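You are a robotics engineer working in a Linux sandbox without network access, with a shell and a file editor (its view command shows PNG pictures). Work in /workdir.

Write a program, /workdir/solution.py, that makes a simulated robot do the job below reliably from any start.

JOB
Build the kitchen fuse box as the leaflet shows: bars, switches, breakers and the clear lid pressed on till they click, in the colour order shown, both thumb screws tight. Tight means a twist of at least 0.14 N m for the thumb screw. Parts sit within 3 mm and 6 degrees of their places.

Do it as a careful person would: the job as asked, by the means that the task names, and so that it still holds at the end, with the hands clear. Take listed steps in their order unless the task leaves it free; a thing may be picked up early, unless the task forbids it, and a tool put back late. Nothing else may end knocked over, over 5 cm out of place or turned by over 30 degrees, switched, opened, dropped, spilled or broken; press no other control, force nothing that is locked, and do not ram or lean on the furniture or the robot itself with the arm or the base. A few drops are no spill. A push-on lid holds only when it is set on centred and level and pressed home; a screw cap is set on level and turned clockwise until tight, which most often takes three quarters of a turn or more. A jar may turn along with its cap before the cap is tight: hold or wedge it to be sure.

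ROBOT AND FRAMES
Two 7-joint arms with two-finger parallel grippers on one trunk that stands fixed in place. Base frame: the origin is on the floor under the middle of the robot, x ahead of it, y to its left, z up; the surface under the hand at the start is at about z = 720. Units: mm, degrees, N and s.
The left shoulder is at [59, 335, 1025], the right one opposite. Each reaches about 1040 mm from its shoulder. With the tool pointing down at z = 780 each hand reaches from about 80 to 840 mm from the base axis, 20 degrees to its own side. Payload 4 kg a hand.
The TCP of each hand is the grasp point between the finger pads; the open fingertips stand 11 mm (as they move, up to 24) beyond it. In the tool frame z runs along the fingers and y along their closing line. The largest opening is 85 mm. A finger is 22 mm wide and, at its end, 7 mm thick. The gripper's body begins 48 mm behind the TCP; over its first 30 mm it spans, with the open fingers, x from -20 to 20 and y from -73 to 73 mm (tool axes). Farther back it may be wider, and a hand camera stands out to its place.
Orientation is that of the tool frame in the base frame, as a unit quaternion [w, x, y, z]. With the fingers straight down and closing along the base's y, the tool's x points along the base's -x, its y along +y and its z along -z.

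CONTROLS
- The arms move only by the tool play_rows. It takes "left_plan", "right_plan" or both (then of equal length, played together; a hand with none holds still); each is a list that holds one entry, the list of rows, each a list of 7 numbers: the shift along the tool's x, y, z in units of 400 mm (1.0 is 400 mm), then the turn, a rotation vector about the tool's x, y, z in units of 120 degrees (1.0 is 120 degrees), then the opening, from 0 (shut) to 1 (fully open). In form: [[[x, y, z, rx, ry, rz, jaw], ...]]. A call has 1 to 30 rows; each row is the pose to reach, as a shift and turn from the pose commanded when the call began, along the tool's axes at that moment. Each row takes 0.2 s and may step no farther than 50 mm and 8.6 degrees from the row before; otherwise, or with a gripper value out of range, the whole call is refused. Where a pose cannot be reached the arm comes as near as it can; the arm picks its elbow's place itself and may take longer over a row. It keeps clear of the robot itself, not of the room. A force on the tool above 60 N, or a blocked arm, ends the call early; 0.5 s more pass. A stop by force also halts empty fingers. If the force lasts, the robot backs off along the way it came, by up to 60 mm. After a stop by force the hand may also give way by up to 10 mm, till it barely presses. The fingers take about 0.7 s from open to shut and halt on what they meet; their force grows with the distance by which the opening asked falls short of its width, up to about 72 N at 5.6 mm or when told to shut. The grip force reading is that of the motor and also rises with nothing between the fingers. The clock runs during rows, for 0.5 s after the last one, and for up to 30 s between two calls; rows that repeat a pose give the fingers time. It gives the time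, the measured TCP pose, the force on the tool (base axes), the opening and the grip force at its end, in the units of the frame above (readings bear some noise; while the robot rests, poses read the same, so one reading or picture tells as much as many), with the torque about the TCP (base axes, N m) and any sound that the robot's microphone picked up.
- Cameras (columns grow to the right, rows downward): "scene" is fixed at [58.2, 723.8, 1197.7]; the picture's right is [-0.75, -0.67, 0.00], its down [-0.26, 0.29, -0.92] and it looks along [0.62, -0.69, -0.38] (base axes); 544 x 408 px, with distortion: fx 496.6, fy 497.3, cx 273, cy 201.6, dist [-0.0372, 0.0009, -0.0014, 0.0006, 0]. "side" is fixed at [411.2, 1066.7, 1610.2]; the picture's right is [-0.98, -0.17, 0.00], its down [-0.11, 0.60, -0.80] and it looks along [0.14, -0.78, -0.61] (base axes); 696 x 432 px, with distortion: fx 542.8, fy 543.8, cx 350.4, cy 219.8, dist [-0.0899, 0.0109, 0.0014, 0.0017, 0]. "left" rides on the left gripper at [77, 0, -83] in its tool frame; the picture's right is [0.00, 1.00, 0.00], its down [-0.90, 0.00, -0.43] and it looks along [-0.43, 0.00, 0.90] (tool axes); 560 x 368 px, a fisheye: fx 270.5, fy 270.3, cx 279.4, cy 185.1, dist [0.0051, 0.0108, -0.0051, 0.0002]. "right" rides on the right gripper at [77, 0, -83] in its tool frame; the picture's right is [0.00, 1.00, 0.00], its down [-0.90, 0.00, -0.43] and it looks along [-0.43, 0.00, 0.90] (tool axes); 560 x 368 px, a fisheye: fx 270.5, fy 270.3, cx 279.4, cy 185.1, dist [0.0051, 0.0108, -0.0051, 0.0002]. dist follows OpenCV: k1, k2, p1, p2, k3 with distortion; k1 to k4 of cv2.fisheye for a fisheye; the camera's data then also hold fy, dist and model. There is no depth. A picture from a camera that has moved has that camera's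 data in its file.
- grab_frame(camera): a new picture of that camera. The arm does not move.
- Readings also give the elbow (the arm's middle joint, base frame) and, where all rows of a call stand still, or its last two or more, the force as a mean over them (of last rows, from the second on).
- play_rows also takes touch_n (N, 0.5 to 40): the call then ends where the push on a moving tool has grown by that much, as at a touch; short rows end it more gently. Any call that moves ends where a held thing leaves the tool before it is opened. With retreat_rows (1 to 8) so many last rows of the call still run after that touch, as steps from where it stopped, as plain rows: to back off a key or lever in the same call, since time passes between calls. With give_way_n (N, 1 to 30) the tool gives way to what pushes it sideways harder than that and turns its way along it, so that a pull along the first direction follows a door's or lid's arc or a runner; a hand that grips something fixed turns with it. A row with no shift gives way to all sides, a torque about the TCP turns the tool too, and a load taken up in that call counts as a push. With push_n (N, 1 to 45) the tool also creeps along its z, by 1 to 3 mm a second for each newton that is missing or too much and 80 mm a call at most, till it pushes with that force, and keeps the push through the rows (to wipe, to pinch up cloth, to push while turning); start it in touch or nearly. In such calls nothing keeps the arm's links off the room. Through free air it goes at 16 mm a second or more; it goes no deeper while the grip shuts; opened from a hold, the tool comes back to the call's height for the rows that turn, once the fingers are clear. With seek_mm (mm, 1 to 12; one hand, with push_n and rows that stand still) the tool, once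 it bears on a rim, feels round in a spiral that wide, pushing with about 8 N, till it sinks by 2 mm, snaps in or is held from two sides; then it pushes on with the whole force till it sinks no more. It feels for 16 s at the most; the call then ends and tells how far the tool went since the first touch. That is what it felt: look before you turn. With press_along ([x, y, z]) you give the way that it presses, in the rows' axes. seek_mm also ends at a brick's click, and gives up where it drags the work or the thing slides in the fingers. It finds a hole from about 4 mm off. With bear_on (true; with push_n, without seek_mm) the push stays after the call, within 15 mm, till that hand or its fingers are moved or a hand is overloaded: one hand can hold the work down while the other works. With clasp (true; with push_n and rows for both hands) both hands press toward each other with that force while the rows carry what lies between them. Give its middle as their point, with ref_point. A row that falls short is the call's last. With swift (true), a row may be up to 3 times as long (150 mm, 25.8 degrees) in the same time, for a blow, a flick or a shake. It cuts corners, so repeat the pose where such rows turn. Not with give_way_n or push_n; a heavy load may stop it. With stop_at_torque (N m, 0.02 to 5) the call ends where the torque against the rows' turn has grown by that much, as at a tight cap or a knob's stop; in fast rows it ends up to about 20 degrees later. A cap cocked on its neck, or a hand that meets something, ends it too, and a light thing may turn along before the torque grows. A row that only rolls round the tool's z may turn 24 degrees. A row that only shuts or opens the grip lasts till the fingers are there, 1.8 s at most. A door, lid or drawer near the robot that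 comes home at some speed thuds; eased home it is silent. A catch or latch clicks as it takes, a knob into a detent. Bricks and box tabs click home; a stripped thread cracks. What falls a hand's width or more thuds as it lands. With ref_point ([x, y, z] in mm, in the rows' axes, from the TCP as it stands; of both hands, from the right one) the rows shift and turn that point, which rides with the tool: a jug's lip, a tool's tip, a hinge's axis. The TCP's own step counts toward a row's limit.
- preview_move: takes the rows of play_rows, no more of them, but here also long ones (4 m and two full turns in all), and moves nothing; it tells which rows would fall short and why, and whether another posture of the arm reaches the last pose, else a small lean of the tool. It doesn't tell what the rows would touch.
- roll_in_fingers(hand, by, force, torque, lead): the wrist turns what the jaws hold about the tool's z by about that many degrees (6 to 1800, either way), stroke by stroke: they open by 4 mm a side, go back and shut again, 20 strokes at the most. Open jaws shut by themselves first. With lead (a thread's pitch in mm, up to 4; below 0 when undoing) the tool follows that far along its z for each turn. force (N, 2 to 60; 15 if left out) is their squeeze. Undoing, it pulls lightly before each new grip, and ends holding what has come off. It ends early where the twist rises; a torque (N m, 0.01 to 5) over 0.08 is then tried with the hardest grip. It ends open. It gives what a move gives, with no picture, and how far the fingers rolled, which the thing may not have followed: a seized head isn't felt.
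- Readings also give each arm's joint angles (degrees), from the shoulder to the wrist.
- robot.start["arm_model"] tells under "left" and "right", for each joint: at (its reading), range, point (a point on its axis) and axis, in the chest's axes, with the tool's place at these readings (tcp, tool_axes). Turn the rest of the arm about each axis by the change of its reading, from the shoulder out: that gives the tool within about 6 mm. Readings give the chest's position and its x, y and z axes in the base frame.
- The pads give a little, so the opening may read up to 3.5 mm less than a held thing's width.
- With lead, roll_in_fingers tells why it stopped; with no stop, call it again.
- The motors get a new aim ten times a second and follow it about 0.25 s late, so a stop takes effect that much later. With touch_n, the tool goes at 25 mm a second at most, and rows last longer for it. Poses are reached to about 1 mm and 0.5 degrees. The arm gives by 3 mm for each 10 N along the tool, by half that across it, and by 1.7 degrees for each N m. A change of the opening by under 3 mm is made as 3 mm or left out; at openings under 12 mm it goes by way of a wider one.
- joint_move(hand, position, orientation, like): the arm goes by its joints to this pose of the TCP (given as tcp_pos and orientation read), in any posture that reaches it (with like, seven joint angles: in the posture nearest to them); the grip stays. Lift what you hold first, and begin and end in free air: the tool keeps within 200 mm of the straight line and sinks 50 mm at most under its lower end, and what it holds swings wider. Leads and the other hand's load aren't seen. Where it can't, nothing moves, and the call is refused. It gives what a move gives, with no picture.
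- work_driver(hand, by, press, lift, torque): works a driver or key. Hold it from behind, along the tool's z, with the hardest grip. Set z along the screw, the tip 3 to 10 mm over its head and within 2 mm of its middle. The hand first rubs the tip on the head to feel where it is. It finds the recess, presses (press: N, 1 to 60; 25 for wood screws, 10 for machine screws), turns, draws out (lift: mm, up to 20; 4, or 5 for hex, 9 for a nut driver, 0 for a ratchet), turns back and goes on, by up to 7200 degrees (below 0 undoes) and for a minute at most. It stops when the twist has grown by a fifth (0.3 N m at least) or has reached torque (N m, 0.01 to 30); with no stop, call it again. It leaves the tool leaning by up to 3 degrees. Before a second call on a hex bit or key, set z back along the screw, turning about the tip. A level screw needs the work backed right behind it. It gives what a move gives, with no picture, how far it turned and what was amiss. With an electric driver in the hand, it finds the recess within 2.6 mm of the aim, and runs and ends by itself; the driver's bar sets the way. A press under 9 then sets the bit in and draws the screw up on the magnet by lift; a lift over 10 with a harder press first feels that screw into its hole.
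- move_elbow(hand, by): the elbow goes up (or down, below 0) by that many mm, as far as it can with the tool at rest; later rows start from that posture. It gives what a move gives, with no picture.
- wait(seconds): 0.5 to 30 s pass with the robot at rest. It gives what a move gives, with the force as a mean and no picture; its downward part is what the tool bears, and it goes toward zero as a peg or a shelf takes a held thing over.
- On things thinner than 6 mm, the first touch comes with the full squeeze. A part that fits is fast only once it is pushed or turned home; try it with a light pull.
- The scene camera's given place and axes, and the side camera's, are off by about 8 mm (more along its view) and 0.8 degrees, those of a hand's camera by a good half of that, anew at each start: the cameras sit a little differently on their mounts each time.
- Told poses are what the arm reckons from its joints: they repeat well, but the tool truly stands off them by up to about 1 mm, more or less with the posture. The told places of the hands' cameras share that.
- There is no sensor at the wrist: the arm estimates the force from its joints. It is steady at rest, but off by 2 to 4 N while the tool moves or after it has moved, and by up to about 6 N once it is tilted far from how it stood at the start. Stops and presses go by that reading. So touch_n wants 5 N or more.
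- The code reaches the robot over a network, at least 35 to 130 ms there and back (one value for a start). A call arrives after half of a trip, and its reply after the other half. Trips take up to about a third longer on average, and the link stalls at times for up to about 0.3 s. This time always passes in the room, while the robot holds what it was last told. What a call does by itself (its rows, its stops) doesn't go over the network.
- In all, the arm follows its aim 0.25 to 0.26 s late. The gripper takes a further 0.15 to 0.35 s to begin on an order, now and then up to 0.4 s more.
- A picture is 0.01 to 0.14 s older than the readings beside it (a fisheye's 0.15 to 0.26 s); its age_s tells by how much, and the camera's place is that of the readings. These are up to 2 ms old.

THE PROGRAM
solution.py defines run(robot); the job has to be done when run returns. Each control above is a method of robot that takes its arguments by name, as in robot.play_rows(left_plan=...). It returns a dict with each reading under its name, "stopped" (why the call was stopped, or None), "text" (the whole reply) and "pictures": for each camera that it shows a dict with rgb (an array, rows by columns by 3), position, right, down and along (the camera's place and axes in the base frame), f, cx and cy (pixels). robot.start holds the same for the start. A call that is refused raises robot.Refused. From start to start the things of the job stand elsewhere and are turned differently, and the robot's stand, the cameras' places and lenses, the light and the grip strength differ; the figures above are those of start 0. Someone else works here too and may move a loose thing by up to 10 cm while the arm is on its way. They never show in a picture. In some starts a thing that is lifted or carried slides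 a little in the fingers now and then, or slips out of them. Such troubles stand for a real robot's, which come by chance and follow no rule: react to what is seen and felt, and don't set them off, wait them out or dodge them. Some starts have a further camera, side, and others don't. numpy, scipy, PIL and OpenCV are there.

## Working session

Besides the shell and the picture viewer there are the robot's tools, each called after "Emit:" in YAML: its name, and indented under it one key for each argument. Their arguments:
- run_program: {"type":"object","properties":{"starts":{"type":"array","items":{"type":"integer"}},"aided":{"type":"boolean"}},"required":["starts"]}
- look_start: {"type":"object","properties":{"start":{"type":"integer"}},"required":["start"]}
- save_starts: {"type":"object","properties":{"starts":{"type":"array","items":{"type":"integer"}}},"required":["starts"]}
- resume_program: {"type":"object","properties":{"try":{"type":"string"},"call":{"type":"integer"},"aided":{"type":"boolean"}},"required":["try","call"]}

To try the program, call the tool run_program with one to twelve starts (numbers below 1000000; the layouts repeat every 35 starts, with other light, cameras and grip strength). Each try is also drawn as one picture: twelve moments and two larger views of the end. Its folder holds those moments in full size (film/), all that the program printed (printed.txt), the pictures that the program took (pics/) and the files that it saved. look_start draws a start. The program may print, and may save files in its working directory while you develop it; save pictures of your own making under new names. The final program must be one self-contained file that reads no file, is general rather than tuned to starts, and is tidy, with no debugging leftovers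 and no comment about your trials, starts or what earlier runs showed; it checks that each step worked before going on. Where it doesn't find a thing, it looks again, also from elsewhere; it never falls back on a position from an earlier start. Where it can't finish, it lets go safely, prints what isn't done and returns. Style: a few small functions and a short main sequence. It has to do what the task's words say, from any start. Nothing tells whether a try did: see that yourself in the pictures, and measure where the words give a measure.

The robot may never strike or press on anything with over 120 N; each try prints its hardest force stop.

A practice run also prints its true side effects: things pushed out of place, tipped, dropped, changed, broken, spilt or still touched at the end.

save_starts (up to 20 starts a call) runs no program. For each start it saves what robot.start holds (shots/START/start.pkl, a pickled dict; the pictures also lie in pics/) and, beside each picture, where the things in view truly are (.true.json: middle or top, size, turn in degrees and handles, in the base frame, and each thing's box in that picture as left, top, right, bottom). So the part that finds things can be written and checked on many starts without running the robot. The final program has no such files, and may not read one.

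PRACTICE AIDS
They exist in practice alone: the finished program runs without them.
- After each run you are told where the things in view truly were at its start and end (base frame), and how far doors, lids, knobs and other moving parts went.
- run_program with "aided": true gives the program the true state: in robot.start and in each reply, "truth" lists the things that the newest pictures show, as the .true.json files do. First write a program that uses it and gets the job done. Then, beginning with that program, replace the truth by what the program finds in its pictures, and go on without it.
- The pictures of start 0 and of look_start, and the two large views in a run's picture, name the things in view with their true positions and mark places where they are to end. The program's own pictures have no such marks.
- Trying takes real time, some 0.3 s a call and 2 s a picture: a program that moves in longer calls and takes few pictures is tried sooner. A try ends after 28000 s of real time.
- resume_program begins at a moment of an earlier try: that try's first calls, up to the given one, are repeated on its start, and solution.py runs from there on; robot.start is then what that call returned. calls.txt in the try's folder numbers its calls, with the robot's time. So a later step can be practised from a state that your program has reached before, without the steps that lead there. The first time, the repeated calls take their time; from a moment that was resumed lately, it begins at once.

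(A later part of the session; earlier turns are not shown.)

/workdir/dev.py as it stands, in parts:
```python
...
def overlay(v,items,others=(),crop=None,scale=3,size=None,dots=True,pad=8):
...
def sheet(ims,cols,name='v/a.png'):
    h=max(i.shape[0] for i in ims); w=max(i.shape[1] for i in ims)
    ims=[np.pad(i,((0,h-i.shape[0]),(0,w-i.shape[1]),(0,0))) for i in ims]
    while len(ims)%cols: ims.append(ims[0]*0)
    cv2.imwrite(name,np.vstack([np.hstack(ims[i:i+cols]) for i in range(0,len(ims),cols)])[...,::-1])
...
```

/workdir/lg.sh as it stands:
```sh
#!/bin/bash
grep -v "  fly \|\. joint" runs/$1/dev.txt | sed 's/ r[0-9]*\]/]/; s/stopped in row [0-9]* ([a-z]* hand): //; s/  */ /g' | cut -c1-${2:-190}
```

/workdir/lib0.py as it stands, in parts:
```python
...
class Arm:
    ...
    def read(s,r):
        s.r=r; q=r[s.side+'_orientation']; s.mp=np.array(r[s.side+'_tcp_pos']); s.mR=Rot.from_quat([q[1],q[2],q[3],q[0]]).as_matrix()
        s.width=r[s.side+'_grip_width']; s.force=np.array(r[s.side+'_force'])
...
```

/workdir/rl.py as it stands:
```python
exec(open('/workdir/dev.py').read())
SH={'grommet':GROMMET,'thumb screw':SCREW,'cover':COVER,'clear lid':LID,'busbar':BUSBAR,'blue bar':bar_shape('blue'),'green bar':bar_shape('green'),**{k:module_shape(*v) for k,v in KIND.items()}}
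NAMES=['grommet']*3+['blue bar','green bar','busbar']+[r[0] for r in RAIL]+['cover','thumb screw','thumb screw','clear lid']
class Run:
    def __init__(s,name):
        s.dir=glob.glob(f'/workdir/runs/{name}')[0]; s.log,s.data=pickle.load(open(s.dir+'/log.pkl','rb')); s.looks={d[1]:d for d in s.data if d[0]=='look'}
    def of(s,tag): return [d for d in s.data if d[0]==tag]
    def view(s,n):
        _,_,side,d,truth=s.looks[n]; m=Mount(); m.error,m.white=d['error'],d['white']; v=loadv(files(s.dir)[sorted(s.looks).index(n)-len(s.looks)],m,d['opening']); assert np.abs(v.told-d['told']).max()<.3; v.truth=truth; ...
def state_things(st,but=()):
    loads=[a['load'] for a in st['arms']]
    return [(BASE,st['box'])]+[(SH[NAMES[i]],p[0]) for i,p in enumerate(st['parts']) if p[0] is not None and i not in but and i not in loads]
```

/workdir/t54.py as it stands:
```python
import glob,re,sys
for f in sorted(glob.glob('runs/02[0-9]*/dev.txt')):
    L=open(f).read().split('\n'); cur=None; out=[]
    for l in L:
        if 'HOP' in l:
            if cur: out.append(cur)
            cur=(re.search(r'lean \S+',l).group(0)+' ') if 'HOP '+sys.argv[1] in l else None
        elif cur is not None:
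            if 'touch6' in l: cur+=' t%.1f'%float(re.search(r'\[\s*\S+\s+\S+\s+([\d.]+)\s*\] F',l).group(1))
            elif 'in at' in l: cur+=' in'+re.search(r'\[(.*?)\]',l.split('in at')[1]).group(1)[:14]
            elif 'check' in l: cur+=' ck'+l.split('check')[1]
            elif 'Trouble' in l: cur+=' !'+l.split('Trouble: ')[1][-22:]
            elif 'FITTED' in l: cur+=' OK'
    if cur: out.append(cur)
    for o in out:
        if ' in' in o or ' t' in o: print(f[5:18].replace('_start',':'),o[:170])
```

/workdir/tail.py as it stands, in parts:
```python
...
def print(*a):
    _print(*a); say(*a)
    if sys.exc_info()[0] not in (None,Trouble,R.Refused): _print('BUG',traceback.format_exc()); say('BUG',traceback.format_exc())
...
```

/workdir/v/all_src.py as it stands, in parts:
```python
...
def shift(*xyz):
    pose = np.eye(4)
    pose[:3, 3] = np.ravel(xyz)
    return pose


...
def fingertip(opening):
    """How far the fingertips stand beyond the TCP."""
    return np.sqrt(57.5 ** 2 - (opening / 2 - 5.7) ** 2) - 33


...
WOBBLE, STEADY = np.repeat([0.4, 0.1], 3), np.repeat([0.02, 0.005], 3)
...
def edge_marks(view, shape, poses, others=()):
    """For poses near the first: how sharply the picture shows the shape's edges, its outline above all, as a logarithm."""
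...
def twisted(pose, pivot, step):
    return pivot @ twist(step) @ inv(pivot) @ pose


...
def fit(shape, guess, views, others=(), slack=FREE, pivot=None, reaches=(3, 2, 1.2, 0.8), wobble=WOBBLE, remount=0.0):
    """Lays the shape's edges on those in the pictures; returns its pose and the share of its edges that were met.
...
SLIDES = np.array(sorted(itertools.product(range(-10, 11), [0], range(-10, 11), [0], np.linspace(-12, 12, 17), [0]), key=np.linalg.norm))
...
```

View /workdir/runs/029_start157/film.png

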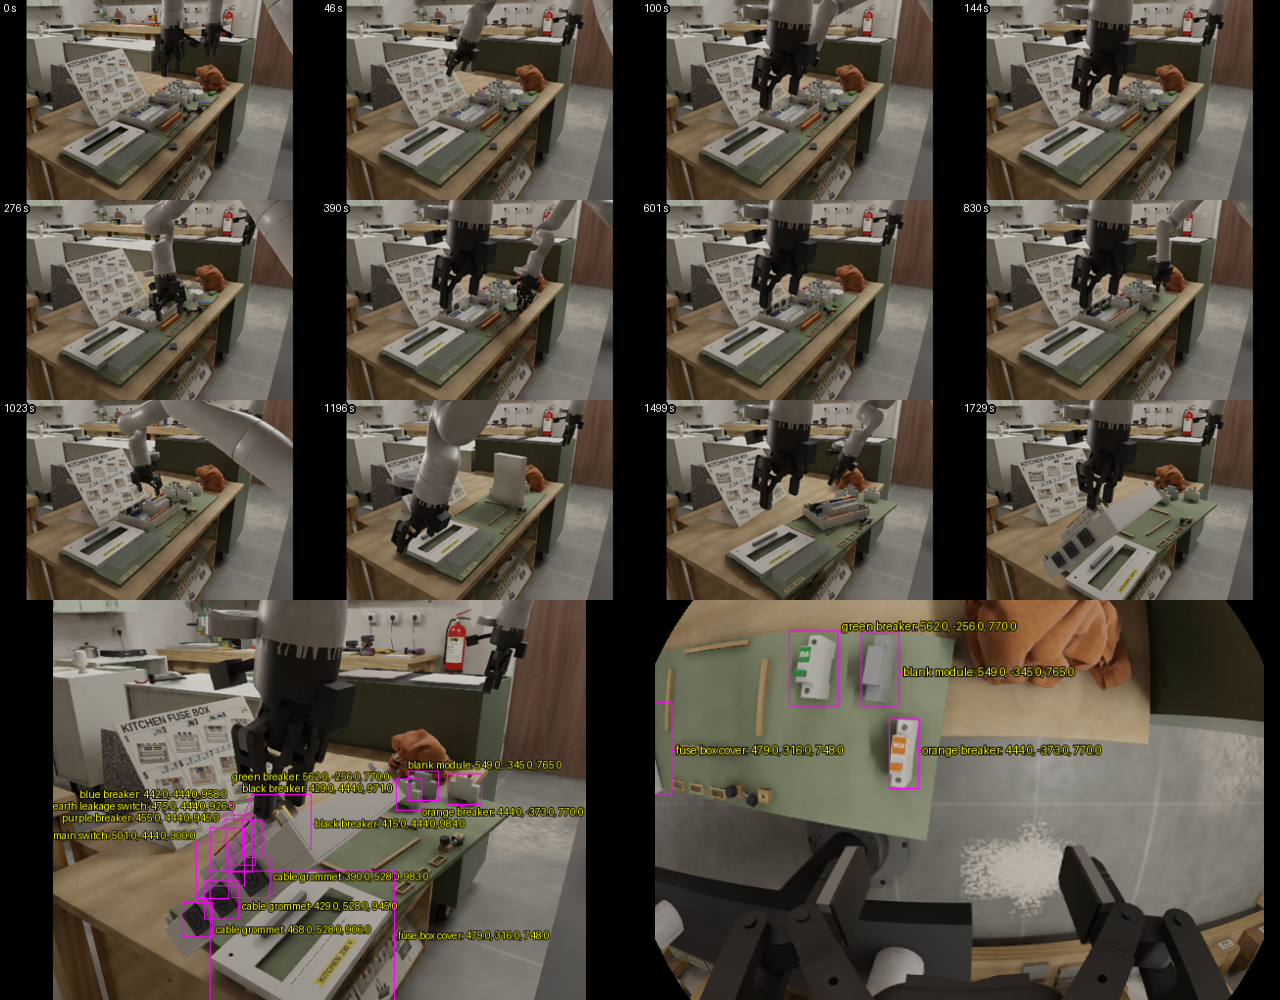

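```bash
cd /workdir; sed -n 8,40p dev.py; sed -n 90,175p src/c_view.py
```

```text
    p=json.load(open(f.replace('.png','.json'))); p['rgb']=cv2.imread(f)[...,::-1].copy()
    v=View(p,mount or Mount(),opening); v.name=f; return v
def rundir(s): return glob.glob(f'/workdir/runs/00[6-9]_start{s}')[0]
def truth(s):
    th={}
    for f in glob.glob(f'/workdir/shots/{s}/pics/*.true.json'):
        for t in json.load(open(f))['things']: th[(t['name'],tuple(t['centre']))]=t
    return list(th.values())
def y0of(s): return [t for t in truth(s) if t['name']=='busbar'][0]['centre'][1]-20
def survey(s,cal=True):
    M={k:Mount() for k in('left','right')}
    if cal:
        for k,e in pickle.load(open('/workdir/v/mounts.pkl','rb'))[s].items(): M[k].error=e
    return [loadv(f,M['left' if 'left' in f else 'right']) for f in files(rundir(s))],M
def overlay(v,items,others=(),crop=None,scale=3,size=None,dots=True,pad=8):
    pts=[]
    for k,(s,T) in enumerate(items):
        keep=seen_edges(v,s,T,[i for j,i in enumerate(items) if j!=k]+list(others))
        P=carry(T,s.edge[keep]); A=s.edge_along[keep]@T[:3,:3].T
        pts.append(np.stack([v.project(P-.5*A),v.project(P+.5*A)],1))
    pts=np.vstack(pts)
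    if crop is None:
        q=pts.reshape(-1,2) if len(pts) else np.array([[0,0],[560,368]])
        crop=(*np.maximum(q.min(0)-pad,0).astype(int),*np.minimum(q.max(0)+pad,[560,368]).astype(int))
    x0,y0,x1,y1=crop
    if size: scale=min(size[0]/(x1-x0),size[1]/(y1-y0))
    M=np.array([[scale,0,(0.5-x0)*scale-.5],[0,scale,(0.5-y0)*scale-.5]])
    im=cv2.warpAffine(v.rgb.clip(0,255).astype(np.uint8),M,size or (int((x1-x0)*scale),int((y1-y0)*scale)),flags=cv2.INTER_CUBIC)
    if dots:
        for a,b in pts@M[:,:2].T+M[:,2]: cv2.line(im,tuple((a*16).astype(int)),tuple((b*16).astype(int)),(255,0,255),1,cv2.LINE_AA,4)
    return im
def sheet(ims,cols,name='v/a.png'):
    h=max(i.shape[0] for i in ims); w=max(i.shape[1] for i in ims)
    offsets = np.arange(-np.ceil(1.6 * reach) - 1.5, np.ceil(1.6 * reach) + 1.6, 0.5)
    line = pixels[:, None] + offsets[:, None] * normal[:, None]
    profile = sum(sample(view.rgb, line + k * tangent[:, None]) for k in (-1.5, 0, 1.5)) / 3
    contrast = norm(profile[:, 2:] - profile[:, :-2]) / np.sqrt(profile[:, 1:-1].mean(-1) / 120 + 0.1)
    offsets, before, here, after = offsets[2:-2], contrast[:, :-2], contrast[:, 1:-1], contrast[:, 2:]
    merit = np.sqrt(here) * ((here >= before) & (here >= after)) * np.exp(-0.5 * (offsets / reach) ** 2)
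    if reach < 1.5:
        across, lengthwise = (d @ pixels.T - (d * pixels).sum(1)[:, None] for d in (normal, tangent))
        rival = (np.abs(lengthwise) < 4) & (np.abs(tangent @ tangent.T) > 0.9) & (np.abs(across) > 0.7)
        for side in BOTH:
            merit *= side * offsets <= np.where(rival & (side * across > 0), side * across / 2, 99).min(1)[:, None]
    best = np.arange(len(points)), merit.argmax(1)
    fine = (before - after)[best] / (2 * (before + after - 2 * here)[best] - 1e-6)
    strength = here[best] * (merit[best] > 0)
    return offsets[best[1]] + 0.5 * fine.clip(-1, 1), strength ** 2 / (strength ** 2 + 100), (normal[:, None] @ slopes)[:, 0]


def edge_marks(view, shape, poses, others=()):
    """For poses near the first: how sharply the picture shows the shape's edges, its outline above all, as a logarithm."""
    seen = seen_edges(view, shape, poses[0], others)
    points, sight = carry(poses, shape.edge[seen]), carry(inv(poses[0]), view.pose[None, :3, 3]) - shape.edge[seen]
    pixels = view.project(points)
    across = unit(view.project(points + shape.edge_along[seen] @ poses[0, :3, :3].T) - pixels)[..., ::-1] * (0.8, -0.8)
    one, other = sample(view.rgb, pixels + across), sample(view.rgb, pixels - across)
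    contrast = norm(one - other) / np.sqrt((one + other).mean(-1) / 240 + 0.1)
    inner = (sight * shape.edge_a[seen]).sum(1) * (sight * shape.edge_b[seen]).sum(1) > 0
    groups = 2 * shape.edge_group[seen] + inner
    groups = np.unique(groups)[:, None] == groups
    sizes, floors = groups.sum(1), np.where(groups @ inner, 0.6, 0.1)
    return np.log(contrast / (contrast + 15) @ groups.T / sizes + floors) @ np.sqrt(sizes) / np.sqrt(sizes).sum().clip(1)


def leverage(slopes, points, pivot):
    """Pixels that each point moves for a small twist in the pivot's frame."""
    return np.c_[slopes @ pivot[:3, :3], np.radians(np.cross(points - pivot[:3, 3], slopes)) @ pivot[:3, :3]]


def twisted(pose, pivot, step):
    return pivot @ twist(step) @ inv(pivot) @ pose


def strict_mean(shares, weights):
    """A mean that counts a share near zero heavily."""
    return float(np.exp(np.average(np.log(np.maximum(shares, 0) + 0.08), weights=weights + 1e-9)) - 0.08)


def fit(shape, guess, views, others=(), slack=FREE, pivot=None, reaches=(3, 2, 1.2, 0.8), wobble=WOBBLE, remount=0.0):
    """Lays the shape's edges on those in the pictures; returns its pose and the share of its edges that were met.

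    slack is the guess's uncertainty in the pivot's frame and wobble that of each camera place.
    With remount, the error that all pictures of one camera share is put into its mount.
    """
    pivot, count = guess if pivot is None else pivot, len(views)
    same = np.array([[a.mount is b.mount for a in views] for b in views], float)
    doubt = np.kron(same, np.diag(remount * np.repeat([25, 0.25], 3))) + np.kron(np.eye(count), np.diag(wobble ** 2))
    prior = block_diag(np.diag(1 / np.square(slack)), inv(doubt))
    steps, seen = np.zeros((count + 1, 6)), [None] * count
    for stage, reach in enumerate(reaches):
        pose, rows, gaps, strengths, groups = twisted(guess, pivot, steps[0]), [], [], [], []
        for k, view in enumerate(views):
            place = twisted(pose, view.pose, -steps[k + 1])
            if stage % 2 == 0:
                seen[k] = seen_edges(view, shape, place, others)
            if len(seen[k]) > 3:
                points = carry(place, shape.edge[seen[k]])
                gap, strength, slopes = trace(view, points, shape.edge_along[seen[k]] @ place[:3, :3].T, reach)
                row = np.zeros((len(points), count + 1, 6))
                row[:, 0], row[:, k + 1] = leverage(slopes, points, pivot), -leverage(slopes, points, view.pose)
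                rows.append(row.reshape(len(points), -1)), gaps.append(gap), strengths.append(strength)
                groups.append(shape.edge_group[seen[k]])
        if not rows:
            return guess, 0.0
        rows, gaps, strengths = np.vstack(rows), np.concatenate(gaps), np.concatenate(strengths)
        step = np.zeros(steps.size)
        for _ in range(4):
            weighted = rows.T * strengths / (1 + (2 * (gaps - rows @ step) / reach) ** 2) / reach
            step = np.linalg.solve(weighted @ rows + prior, weighted @ gaps - prior @ steps.ravel())
        steps += step.reshape(-1, 6)
    for mount in {view.mount for view in views} if remount else ():
        mount.error = mount.error @ twist(steps[1:][[view.mount is mount for view in views]].mean(0))
    groups, met = np.concatenate(groups), strengths * np.exp(-((gaps - rows @ step) / 0.8) ** 2)
    sizes = np.bincount(groups)
    return twisted(guess, pivot, steps[0]), strict_mean(np.bincount(groups, met) / sizes.clip(1), np.sqrt(sizes))
```

```bash
cd /workdir; awk '/FITTED black breaker/{f=1} f' runs/029_start159/dev.txt | grep -v -E "joint|  box" | head -64 | cut -c1-170 | sed 's/stopped in row//; s/(right hand)//; s/(left hand)//'
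```

```text
[673 t1277 r1654] FITTED black breaker
[673 t1277 r1654] HOP black breaker [ 754.7 -274.6  770.3] up[-0.  0.  1.] yaw90 right w45 lean 15>15 cost 5.7 to [706.3  46.5 776.1] up [0. 0. 1.]
[681 t1296 r1668]   sight black breaker [ 1.3 -0.4  1.2  0.2  0.   0.2] [0.68, 0.68] 
[685 t1303 r1676]    . play_  [ 756.1 -270.9  840.5] F [-0.4 -1.4 -3.3] M [0.18, 0.12, 0.06]  3 : the held thing left the tool
[686 t1304 r1677] Trouble: the black breaker has slipped out of the fingers
[686 t1304 r1677] search black breaker [ 756.  -275.4  801.7] up[-0.  0.  1.] yaw90
[711 t1366 r1762]   found [ 757.3 -179.6  740.9] up[ 0. -1.  0.] yaw17 0.52 
[711 t1366 r1762] search black breaker [ 757.3 -179.6  740.9] up[ 0. -1.  0.] yaw17
[736 t1449 r1963]   found [ 757.4 -180.3  740.9] up[ 0. -1.  0.] yaw5 0.46 
[736 t1449 r1970] HOP black breaker [ 757.4 -180.3  740.9] up[ 0. -1.  0.] yaw5 right w45 lean 15>15 cost 17.8 to [ 600.  -268.   740.9] up [ 0. -1.  0.]
[741 t1475 r1988]   sight black breaker [ 0.6 -0.8  1.5 -0.  -0.   0.3] [0.45, 0.45] 
[749 t1487 r2004]   load [-0.2  0.4 -0.9 -0.3  0.5  0.4] 0.46 w45.1 g[-0.3  0.   1. ] 
[751 t1490 r2008]   lower short 3.1
[753 t1493 r2021] HOP black breaker [ 600.5 -268.4  744.1] up[-0. -1. -0.] yaw-100 right w45 lean 60>30 cost 11.7 to [ 644.  -188.   770.2] up [0. 0. 1.]
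[760 t1512 r2035]   sight black breaker [-2.9  1.8 -1.7  0.1  0.  -0.6] [0.56, 0.56] 
[765 t1521 r2044]    . play_  [ 579.1 -237.1  901.7] F [ 0.7  3.1 -2. ] M [-0.63, 0.09, -0.28]  3 : the held thing left the tool
[765 t1521 r2044] Trouble: the black breaker has slipped out of the fingers
[765 t1521 r2044] search black breaker [ 596.8 -266.9  886.4] up[-0. -1.  0.] yaw133
[778 t1547 r2070]   found [ 603.2 -238.2  740.9] up[ 0. -1.  0.] yaw89 0.55 
[778 t1547 r2070] search black breaker [ 603.2 -238.2  740.9] up[ 0. -1.  0.] yaw89
[795 t1584 r2099]   found [ 603.2 -238.6  740.9] up[ 0. -1. -0.] yaw-16 0.53 
[795 t1584 r2109] HOP black breaker [ 603.2 -238.6  740.9] up[ 0. -1. -0.] yaw-16 right w45 lean 60>30 cost 13.4 to [ 644.  -188.   770.2] up [0. 0. 1.]
[802 t1606 r2125]   sight black breaker [-2.   1.3  0.7 -0.   0.   0. ] [0.56, 0.56] 
[810 t1621 r2142]   load [ 0.1  0.2  1.1  0.3 -0.2  0. ] 0.58 w44.7 g[ 0.5 -0.   0.9] 
[812 t1625 r2146]   lower short 2.0
[814 t1627 r2150] HOP black breaker [ 643.8 -188.1  770.3] up[-0.  0.  1.] yaw120 left w45 lean 15>15 cost 3.8 to [706.3  46.5 776.1] up [0. 0. 1.]
[822 t1644 r2163]   sight black breaker [-0.6 -0.6  1.2 -0.2 -0.1  0.1] [0.36, 0.35] 
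[830 t1656 r2178]   load [ 0.5  0.  -0.4 -0.  -0.  -0.4] 0.56 w44.7 g[-0.3  0.   1. ] 
[834 t1663 r2189]   load [ 0.1 -0.  -0.2  0.1 -0.2 -0.2] 0.63 w44.7 g[-0.3  0.   1. ] 
[836 t1668 r2195]   in at [-0.2 -0.5 -0.7  0.1 -0.1 -0.1] release -0.0
[837 t1670 r2199]    . play_ push_25 [707.6  59.2 813. ] F [-3.6  1.  24.8] M [-0.12, 0.56, -0.33] 
[838 t1673 r2204]    . play_ push_35 [707.4  59.4 812.5] F [-5.3  1.4 35.9] M [-0.27, 0.5, -0.28] 
[839 t1675 r2210]    . play_ push_45 [708.   60.4 809. ] F [-1.8  0.4  2.4] M [0.01, 0.29, -0.18]  8 : the arm was blocked
[840 t1678 r2215]    . play_ push_45 [707.9  60.5 808.8] F [-5.4  4.7 45.2] M [0.04, 1.45, -0.33] 
[841 t1678 r2217] Trouble: the black breaker does not click
[845 t1685 r2227]   load [-0.4  0.1 -3.4 -0.2 -2.1 -0. ] 0.56 w45.1 g[-0.3  0.   1. ] 
[847 t1689 r2232]   lower short 1.2
[849 t1691 r2235] search black breaker [ 644.3 -188.   770.2] up[ 0. -0.  1.] yaw150
[877 t1762 r2356]   found [ 643.3 -187.2  770.3] up[-0.  0.  1.] yaw150 0.39 
[877 t1762 r2357] HOP black breaker [ 643.3 -187.2  770.3] up[-0.  0.  1.] yaw150 left w45 lean 15>15 cost 3.8 to [706.3  46.5 776.1] up [0. 0. 1.]
[884 t1807 r2388]   sight black breaker [-0.1 -2.1  0.7 -0.1 -0.1  0.2] [0.36, 0.36] 
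[892 t1820 r2404]   load [ 0.5 -0.1 -0.6  0.  -0.1  0.2] 0.60 w44.7 g[-0.3  0.   1. ] 
[896 t1826 r2412]   load [ 0.1  0.1 -0.5 -0.1 -0.6 -0.1] 0.63 w44.7 g[-0.3 -0.   1. ] 
[898 t1832 r2419]   in at [-0.4  0.1 -0.7  0.1  0.2  0.2] release -0.0
[899 t1834 r2423]    . play_ push_25 [707.   58.8 813. ] F [-2.9  0.9 24.5] M [-0.09, 0.67, -0.23] 
[900 t1836 r2428]    . play_ push_35 [706.9  58.9 812.6] F [-4.5  1.6 34.9] M [-0.3, 0.58, -0.27] 
[901 t1839 r2434]    . play_ push_45 [707.8  59.8 809.1] F [0.2 0.3 2. ] M [0.12, 0.52, -0.25]  8 : the arm was blocked
[902 t1841 r2438]    . play_ push_45 [707.5  60.  808.8] F [-3.9  3.1 44. ] M [0.18, 1.53, -0.35] 
[903 t1842 r2440] Trouble: the black breaker does not click
[907 t1848 r2450]   load [-0.6  0.1 -2.6 -0.1 -2.2 -0.3] 0.54 w44.7 g[-0.3  0.   1. ] 
[909 t1852 r2455]   lower short 1.0
[911 t1854 r2458] search black breaker [ 643.8 -188.2  770.2] up[-0.  0.  1.] yaw150
[941 t1921 r2551]   found [ 644.5 -186.5  770.3] up[-0.  0.  1.] yaw150 0.39 
[941 t1921 r2551] HOP black breaker [ 644.5 -186.5  770.3] up[-0.  0.  1.] yaw150 left w45 lean 15>15 cost 3.8 to [706.3  46.5 776.1] up [0. 0. 1.]
[948 t1966 r2580]   sight black breaker [-0.3 -2.   0.3  0.   0.1  0.2] [0.37, 0.37] 
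[956 t1979 r2594]   load [ 0.2 -0.1 -0.7  0.1  0.1  0.2] 0.60 w44.7 g[-0.3  0.   1. ] 
[960 t1985 r2602]   load [ 0.1  0.  -0.3  0.  -0.3 -0. ] 0.59 w44.7 g[-0.3 -0.   1. ] 
[962 t1990 r2608]   in at [-0.1  0.6 -0.2 -0.1 -0.3  0.1] release -0.0
[963 t1992 r2612]    . play_ push_25 [707.4  59.1 812.7] F [-2.5  2.  25.5] M [-0.14, 0.8, -0.25] 
[964 t1994 r2617]    . play_ push_35 [707.4  59.2 812.3] F [-4.2  2.5 36.3] M [-0.34, 0.79, -0.25] 
[965 t1997 r2622]    . play_ push_45 [707.6  60.2 809.1] F [-1.9  0.7  1.5] M [0.01, 0.21, -0.16]  8 : the arm was blocked
[966 t1999 r2627]    . play_ push_45 [707.6  60.4 808.8] F [-7.   5.  45.2] M [0.05, 1.28, -0.38] 
[967 t2000 r2629] Trouble: the black breaker does not click
[971 t2006 r2639]   load [-1.2  0.1 -1.5 -0.2 -2.  -0.2] 0.43 w45.1 g[-0.3 -0.   1. ] 
```

```bash
cd /workdir; cat > t59.py <<'E'
exec(open('rl.py').read())
def loadpic(r,n,dots=True,crop=(150,100,410,368)):
    d=[x for x in r.of('load') if x[1]==n][0]; v=r.view(n)
    return overlay(v,[(SH[d[2]],v.tool@d[4])],crop=crop,scale=1.5,dots=dots)
def sightpic(r,n,dots=False):
    d=[x for x in r.of('sight') if x[1]==n][0]; v=r.view(n)
    return overlay(v,[(SH[NAMES[d[2]]],d[4][0])],size=(390,402),dots=dots,pad=25)
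if __name__=='__main__':
    r=Run('029_start159'); q=Run('029_start157')
    sheet([sightpic(r,741,1),sightpic(r,822,1),loadpic(r,834),loadpic(q,570),loadpic(q,595),loadpic(q,595,False)],3)
E
OMP_NUM_THREADS=1 python3 t59.py
```

```text
(no output)
```

View /workdir/v/a.png

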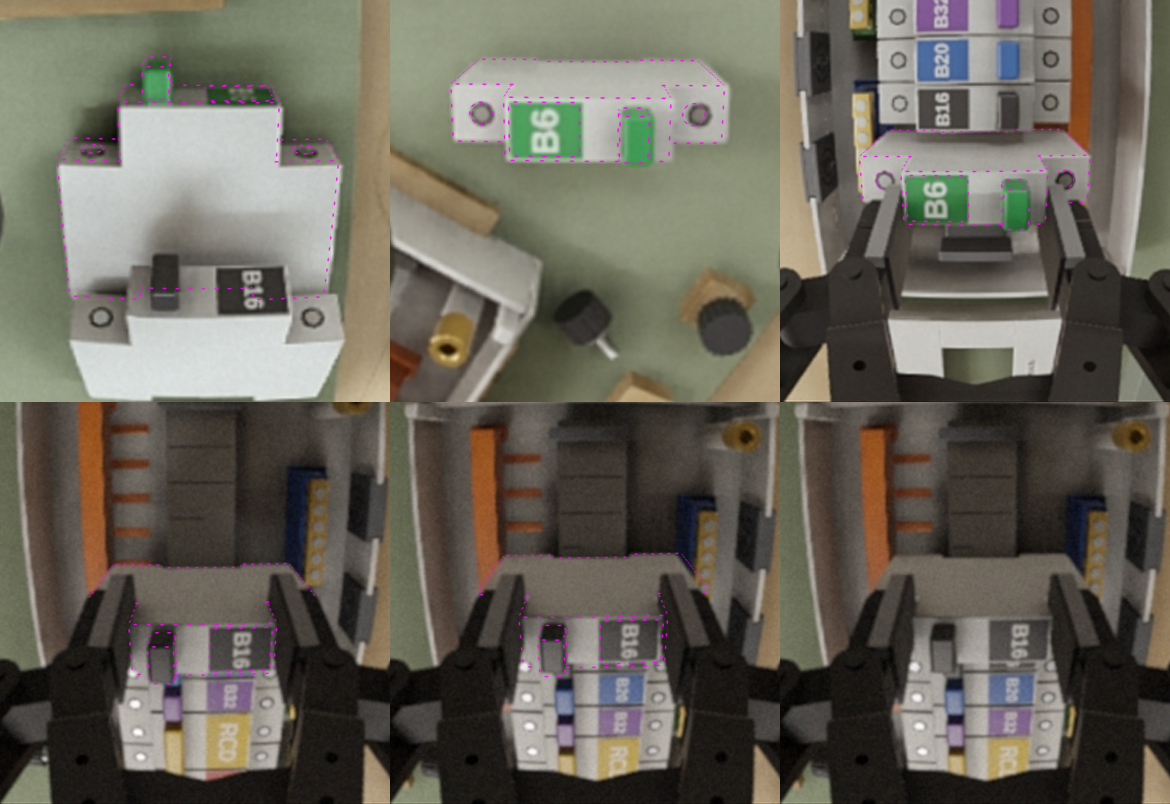

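```bash
cd /workdir; grep -E "earth leak|FITTED main" runs/029_start144/dev.txt | cut -c1-190; awk '/FITTED orange/{f=1} f' runs/029_start144/dev.txt | grep -v -E "joint|  box" | head -14 | cut -c1-150 | sed 's/stopped in row//; s/(right hand)//; s/(left hand)//'; cat > t60.py <<'E'
exec(open('t59.py').read().split('if __name__')[0])
r=Run('029_start144')
ns=[d[1] for d in r.of('sight') if d[2]==7]; ls=[d[1] for d in r.of('load') if 'earth' in d[2]]
print(ns,ls)
last=r.view(max(r.looks)).rgb.astype(np.uint8)[:, 85:475]
sheet([sightpic(r,n,1) for n in ns]+[loadpic(r,ls[-1]),last],3)
E
OMP_NUM_THREADS=1 python3 t60.py
```

```text
      earth leakage switch [ 522.1 -397.   749.9] up[ 0.  1. -0.] yaw41 0.66
[497 t891 r1217] FITTED main switch
[497 t891 r1217] search earth leakage switch [ 522.1 -397.   749.9] up[ 0.  1. -0.] yaw41
[509 t912 r1238] HOP earth leakage switch [ 523.3 -396.5  749.9] up[-0.  1. -0.] yaw137 left w45 lean 45>45 cost 6.5 to [706.7 -36.3 776.1] up [0. 0. 1.]
[517 t934 r1254]   sight earth leakage switch [ 0.  -0.   1.1 -0.1 -0.1  0.3] [0.33, 0.28] 
[541 t976 r1311] FITTED earth leakage switch
[698 t1233 r1621] FITTED orange breaker
[698 t1233 r1621] HOP green breaker [ 754.6 -229.3  770.3] up[-0.  0.  1.] yaw90 right w45 lean 30>30 cost 7.2 to [706.7  84.6 776.1] up [0. 0. 1.]
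[702 t1239 r1627]   sight green breaker [ 1.2 -0.9  0.2  0.1  0.1  0.2] [0.68, 0.69] 
[710 t1250 r1641]   load [-0.1  0.2 -0.1  0.  -0.   0.1] 0.55 w44.8 g[-0.5  0.   0.9] 
[714 t1258 r1651]   load [0.  0.1 0.  0.  0.  0. ] 0.53 w44.8 g[-0.5  0.   0.9] 
[716 t1262 r1657]    . play_ touch6 [707.3  85.9 821.6] F [-0.6  1.   0.3] M [-0.08, -0.17, 0.31]  12 : touch
[718 t1264 r1661]    . play_ touch6 [707.7  86.4 821.5] F [-1.1  1.  -1.3] M [0.06, -0.15, 0.17]  4 : touch
[720 t1267 r1665]    . play_ touch6 [707.4  84.5 822.6] F [ 1.5  2.2 -0.4] M [-0.24, 0.18, 0.26]  3 : touch
[722 t1269 r1670]    . play_ touch6 [707.6  87.2 821.3] F [-1.5  1.1 -0.5] M [-0.02, -0.2, 0.14]  5 : touch
[724 t1272 r1674]    . play_ touch6 [707.5  84.3 821.5] F [-0.8  3.7 -0.7] M [-0.04, -0.1, 0.25]  4 : touch
[726 t1274 r1679]    . play_ touch6 [707.6  84.6 822.6] F [-1.7  2.1 -0.2] M [-0.01, -0.05, 0.15]  3 : touch
[728 t1277 r1683]    . play_ touch6 [706.7  85.4 821.6] F [ 0.2  0.6 -1. ] M [-0.05, 0.17, 0.33]  5 : touch
[730 t1279 r1687]    . play_ touch6 [707.9  87.6 821.4] F [-0.2  1.  -1.1] M [0.07, 0.09, 0.22]  3 : touch
[732 t1282 r1691]    . play_ touch6 [707.   85.7 821.3] F [ 0.2  0.4 -0.4] M [0.05, 0.03, 0.17]  4 : touch
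[517] [527, 531]
```

View /workdir/v/a.png

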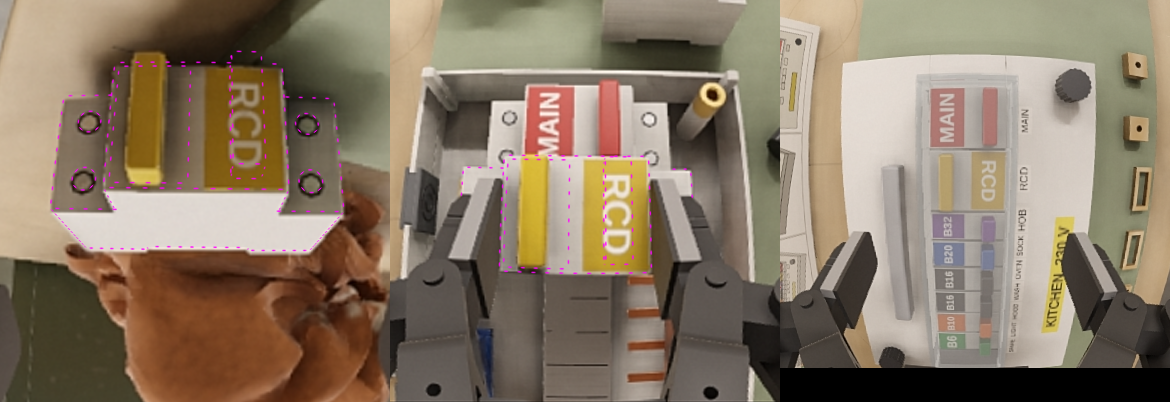

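```bash
cd /workdir; awk '/FITTED orange/{f=1} f' runs/029_start144/dev.txt | awk '/FITTED green br/{exit} 1' | grep -v -E "joint" | sed -n '3,60p' | cut -c1-130 | sed 's/stopped in row.*//; s/\. play_ touch6//; s/ M \[.*//' | awk '{ $2=""; $3=""; print}'; grep "box\b" runs/029_start144/dev.txt | head -2 | cut -c1-150; grep calibrated runs/029_start144/dev.txt | cut -c1-250
```

```text
[702   sight green breaker [ 1.2 -0.9 0.2 0.1 0.1 0.2] [0.68, 0.69]
[710   load [-0.1 0.2 -0.1 0. -0. 0.1] 0.55 w44.8 g[-0.5 0. 0.9]
[710   box [1.6, -0.21, 1.47, 0.1, 0.04, 0.18] [0.66, 0.66]
[714   load [0. 0.1 0. 0. 0. 0. ] 0.53 w44.8 g[-0.5 0. 0.9]
[714   box [1.65, -0.55, 1.61, 0.14, -0.03, 0.19] [0.64, 0.63]
[716   [707.3 85.9 821.6] F [-0.6 1. 0.3]
[718   [707.7 86.4 821.5] F [-1.1 1. -1.3]
[720   [707.4 84.5 822.6] F [ 1.5 2.2 -0.4]
[722   [707.6 87.2 821.3] F [-1.5 1.1 -0.5]
[724   [707.5 84.3 821.5] F [-0.8 3.7 -0.7]
[726   [707.6 84.6 822.6] F [-1.7 2.1 -0.2]
[728   [706.7 85.4 821.6] F [ 0.2 0.6 -1. ]
[730   [707.9 87.6 821.4] F [-0.2 1. -1.1]
[732   [707. 85.7 821.3] F [ 0.2 0.4 -0.4]
[734   [708. 84.6 822.4] F [-0.1 2.3 -1.9]
[736   [706.4 84.1 822.2] F [ 1.3 3.3 -2.3]
[738   [707.9 87. 822.1] F [-1.2 0.7 -1.8]
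[740   [707.3 87.2 822.2] F [ 0.3 1.5 -2.9]
[742   [707.8 84.1 822. ] F [-2.5 4.3 -2. ]
[744   [706.7 84.5 822.3] F [ 0.1 3.5 -2.9]
[746   [707.5 86.3 822.2] F [-1. 0.2 0.4]
[748   [707.2 84.3 822.4] F [-0.4 2.9 -1.3]
[750   [708.1 87.3 822.2] F [-2.1 1.1 -2. ]
[752   [707.3 88.9 822.1] F [-0.5 -0.1 -1. ]
[754   [707.5 84.5 822.4] F [-0.8 3.8 -2.5]
[756   [706.1 84.1 824.8] F [ 0.5 2.6 -2. ]
[758   [707.2 89.5 820.8] F [ 1.2 0.8 -0.4]
[760   [707.3 84.1 822.4] F [-0.4 2.2 -2.1]
[762   [707.8 85.5 822.3] F [-1.6 2.8 -2.3]
[764   [706.7 85.3 822.3] F [-0.1 1.3 -1.7]
[766   [708.7 86.5 822.1] F [-2.9 1.1 0.1]
[768   [706.3 86.1 822.3] F [ 0.6 1.7 -1.2]
[770   [708.3 84.7 824.5] F [-2.2 3. -0.6]
[772   [706.8 84. 822.9] F [ 2.8 4.1 -4.3]
[774   [707.5 89.9 821. ] F [ 0.3 1. -0.3]
[776   [707. 89.5 821.1] F [ 1.2 1.7 -0.7]
[778   [707.6 84.1 822.8] F [ 0.4 3.9 -1.9]
[780   [705.2 83.9 825.9] F [-0.5 1.2 -2. ]
[780   Trouble: the green breaker does not go in
[784   load [ 0.4 -0.1 1.9 -0.1 2. 0.1] 0.34 w44.8 g[-0.5 0. 0.9]
[786   . play_ touch8 [ 600. -346.5 815.8] F [ 0.1 0.5 -0.4]
[786   lower short 6.0
[788   search green breaker [ 600.6 -347.8 776.2] up[0. 0. 1.] yaw90
[804   found [ 600.1 -350.2 770.3] up[-0. 0. 1.] yaw90 0.72
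[804   HOP green breaker [ 600.1 -350.2 770.3] up[-0. 0. 1.] yaw90 right w45 lean 30>30 cost 7.1 to [706.7 84.6 776
[808   sight green breaker [ 0.4 -1.2 0.3 0.1 0.1 0.2] [0.66, 0.66]
[816   load [-0.1 0.2 -0.2 -0. -0.1 -0. ] 0.53 w44.8 g[-0.5 0. 0.9]
[816   box [1.38, -0.71, 1.44, 0.08, -0.04, 0.22] [0.59, 0.62]
[820   load [ 0.1 0.1 -0.1 -0. 0. -0. ] 0.53 w44.8 g[-0.5 0. 0.9]
[820   box [1.46, -0.64, 1.79, 0.09, 0.04, 0.16] [0.56, 0.58]
[822   in at [ 0.2 0. -0.6 -0.1 0. 0.2] release -0.0
[823   . play_ push_25 [707.6 84.2 813.5] F [-2.9 -0.6 25.1]
[824   pressed [ 0.2 -1.3 -1.8 0.7 -0.1 -0. ] True
[61 t96 r122] box [711.   13.9 733.4   0.4  -0.5  -0.1] 0.33
[125 t257 r527]   box [0.81, -1.33, 2.01, -0.15, 0.01, -0.01] [0.69, 0.69]
[109 t200 r223] calibrated [706.7  10.2 732.    0.    0.    0. ] 0.64 [(array([ 2.4, -2.6, -3.6,  0.4,  0.2, -0.2]), array([158.4, 154.1, 148.5], dtype=float32)), (array([ 1.6,  0.8,  0.7, -0.6,  0.6, -0.2]), array([176.3, 168. , 158.1], dtype=float3
```

```bash
cd /workdir; cat > t61.py <<'E'
exec(open('t59.py').read().split('if __name__')[0])
r=Run('029_start144')
ls=[d[1] for d in r.of('load') if 'green br' in d[2]]; print(ls)
sheet([loadpic(r,ls[1]),loadpic(r,ls[2]),loadpic(r,ls[-1])],3)
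E
OMP_NUM_THREADS=1 python3 t61.py
```

```text
[710, 714, 784, 816, 820]
```

View /workdir/v/a.png

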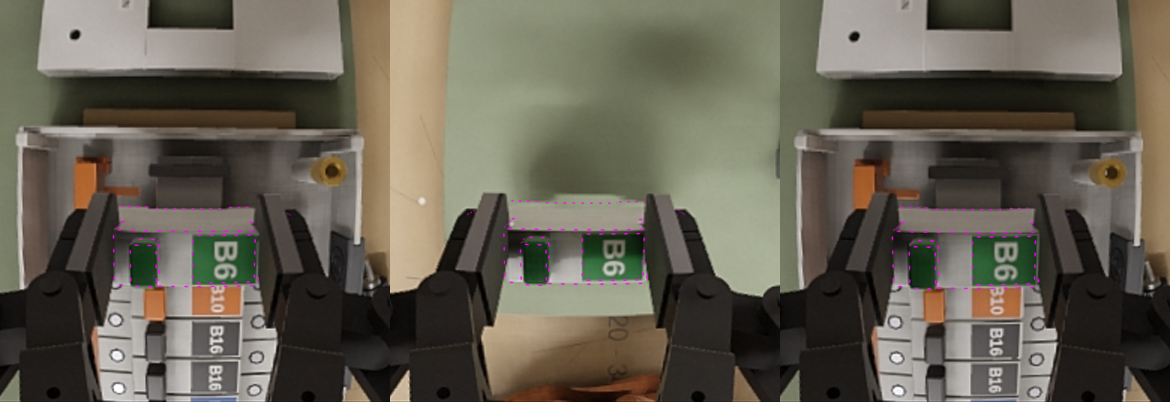

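```bash
cd /workdir; cat > t62.py <<'E'
exec(open('rl.py').read())
def prof(r,n):
    d=[x for x in r.of('load') if x[1]==n][0]; v=r.view(n); shape=SH[d[2]]
    pads=v.tool@shift(0,0,fingertip(d[5])-10)
    poses=twisted(v.tool@d[3],pads,SLIDES); m=edge_marks(v,shape,poses)
    print(r.dir[-3:],n,d[2],'zero %.2f'%m[0])
    for z in range(-2,11,2):
        k=np.flatnonzero(SLIDES[:,2]==z); b=k[m[k].argmax()]
        p,s=fit(shape,poses[b],[v],(),(0.6,0.6,0.6,0.5,0.8,0.5),pads,(2,1.2,0.8),STEADY)
        print('   z',z,'x',SLIDES[b,0],'ry',SLIDES[b,4],'%.2f'%m[b],'support %.2f'%s)
if __name__=='__main__':
    prof(Run('029_start157'),591); prof(Run('029_start157'),566); prof(Run('029_start144'),784); prof(Run('029_start144'),714)
E
OMP_NUM_THREADS=1 python3 t62.py; for k in grommet "blue bar" "green bar" busbar "main" "earth" purple "blue br" black orange "green br" blank cover clear; do echo -n "$k: "; python3 t54.py "$k" | grep -E "^0(25|28|29)" | awk '{n=0; for(i=1;i<=NF;i++) if($i ~ /^t[0-9]/) n++; c[n]++} END {for(k in c) printf "%s×%s ", k, c[k]; print ""}'; done
```

```text
157 591 black breaker zero -0.47
   z -2 x -4.0 ry 7.5 -0.24 support 0.34
   z 0 x -6.0 ry 9.0 -0.24 support 0.36
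   z 2 x 0.0 ry 3.0 -0.19 support 0.43
   z 4 x -1.0 ry 3.0 -0.13 support 0.47
   z 6 x -3.0 ry 3.0 -0.08 support 0.58
   z 8 x -4.0 ry 3.0 -0.08 support 0.56
   z 10 x -6.0 ry 4.5 -0.11 support 0.40
157 566 black breaker zero -0.17
   z -2 x 1.0 ry 1.5 -0.20 support 0.36
   z 0 x 0.0 ry 1.5 -0.14 support 0.44
   z 2 x -2.0 ry 1.5 -0.15 support 0.44
   z 4 x -4.0 ry 1.5 -0.20 support 0.39
   z 6 x -5.0 ry 1.5 -0.23 support 0.34
   z 8 x -8.0 ry 3.0 -0.26 support 0.23
   z 10 x -9.0 ry 3.0 -0.32 support 0.25
144 784 green breaker zero -0.32
   z -2 x 3.0 ry -10.5 -0.20 support 0.31
   z 0 x 3.0 ry -12.0 -0.18 support 0.23
   z 2 x 0.0 ry -10.5 -0.11 support 0.45
   z 4 x -3.0 ry -10.5 -0.06 support 0.45
   z 6 x -5.0 ry -9.0 -0.06 support 0.50
   z 8 x -6.0 ry -10.5 -0.06 support 0.50
   z 10 x -8.0 ry -10.5 -0.09 support 0.48
144 714 green breaker zero -0.03
   z -2 x 1.0 ry 0.0 -0.09 support 0.53
   z 0 x 0.0 ry 0.0 -0.03 support 0.53
   z 2 x -2.0 ry 0.0 -0.08 support 0.50
   z 4 x -3.0 ry 0.0 -0.11 support 0.52
   z 6 x -5.0 ry -10.5 -0.21 support 0.38
   z 8 x -7.0 ry -10.5 -0.25 support 0.33
   z 10 x -9.0 ry -10.5 -0.30 support 0.28
grommet: 0×23 1×16 2×42 3×4 4×1 
blue bar: 1×1 3×1 
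green bar: 0×1 1×1 
busbar: 0×28 1×3 
main: 0×12 1×15 2×1 
earth: 0×17 1×13 
purple: 0×15 1×14 
blue br: 0×17 1×10 3×1 
black: 0×52 1×20 23×1 
orange: 0×19 1×8 
green br: 0×18 1×10 23×1 
blank: 0×22 1×7 
cover: 
clear: 0×17 1×12 2×1 3×2 5×2 14×1 17×1 23×1 Traceback (most recent call last):
  File "/workdir/t54.py", line 10, in <module>
    elif 'in at' in l: cur+=' in'+re.search(r'\[(.*?)\]',l.split('in at')[1]).group(1)[:14]
                                  ^^^^^^^^^^^^^^^^^^^^^^^^^^^^^^^^^^^^^^^^^^^^^^^^^
AttributeError: 'NoneType' object has no attribute 'group'
Traceback (most recent call last):
  File "/workdir/t54.py", line 10, in <module>
    elif 'in at' in l: cur+=' in'+re.search(r'\[(.*?)\]',l.split('in at')[1]).group(1)[:14]
                                  ^^^^^^^^^^^^^^^^^^^^^^^^^^^^^^^^^^^^^^^^^^^^^^^^^
AttributeError: 'NoneType' object has no attribute 'group'
Traceback (most recent call last):
  File "/workdir/t54.py", line 10, in <module>
    elif 'in at' in l: cur+=' in'+re.search(r'\[(.*?)\]',l.split('in at')[1]).group(1)[:14]
                                  ^^^^^^^^^^^^^^^^^^^^^^^^^^^^^^^^^^^^^^^^^^^^^^^^^
AttributeError: 'NoneType' object has no attribute 'group'
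```

```bash
cd /workdir; cat > t63.py <<'E'
exec(open('rl.py').read())
out=[]
for d in sorted(glob.glob('runs/02[589]_*'))[int(sys.argv[1])::2]:
    r=Run(d.split('/')[1])
    for _,n,name,h0,h1,grip in r.of('load'):
        try: v=r.view(n)
        except Exception: continue
        shape=SH[name]; pads=v.tool@shift(0,0,fingertip(grip)-10)
        m=edge_marks(v,shape,twisted(v.tool@h0,pads,SLIDES))
        out.append((d[5:],n,name,m.astype(np.float32),-v.tool[2,:3]))
pickle.dump(out,open(f'v/slides{sys.argv[1]}.pkl','wb')); print(len(out))
E
export OMP_NUM_THREADS=1; time (timeout 560 python3 t63.py 0 & timeout 560 python3 t63.py 1; wait)
```

```text
634
637
real	3m47.125s
user	6m13.488s
sys	0m49.271s
```

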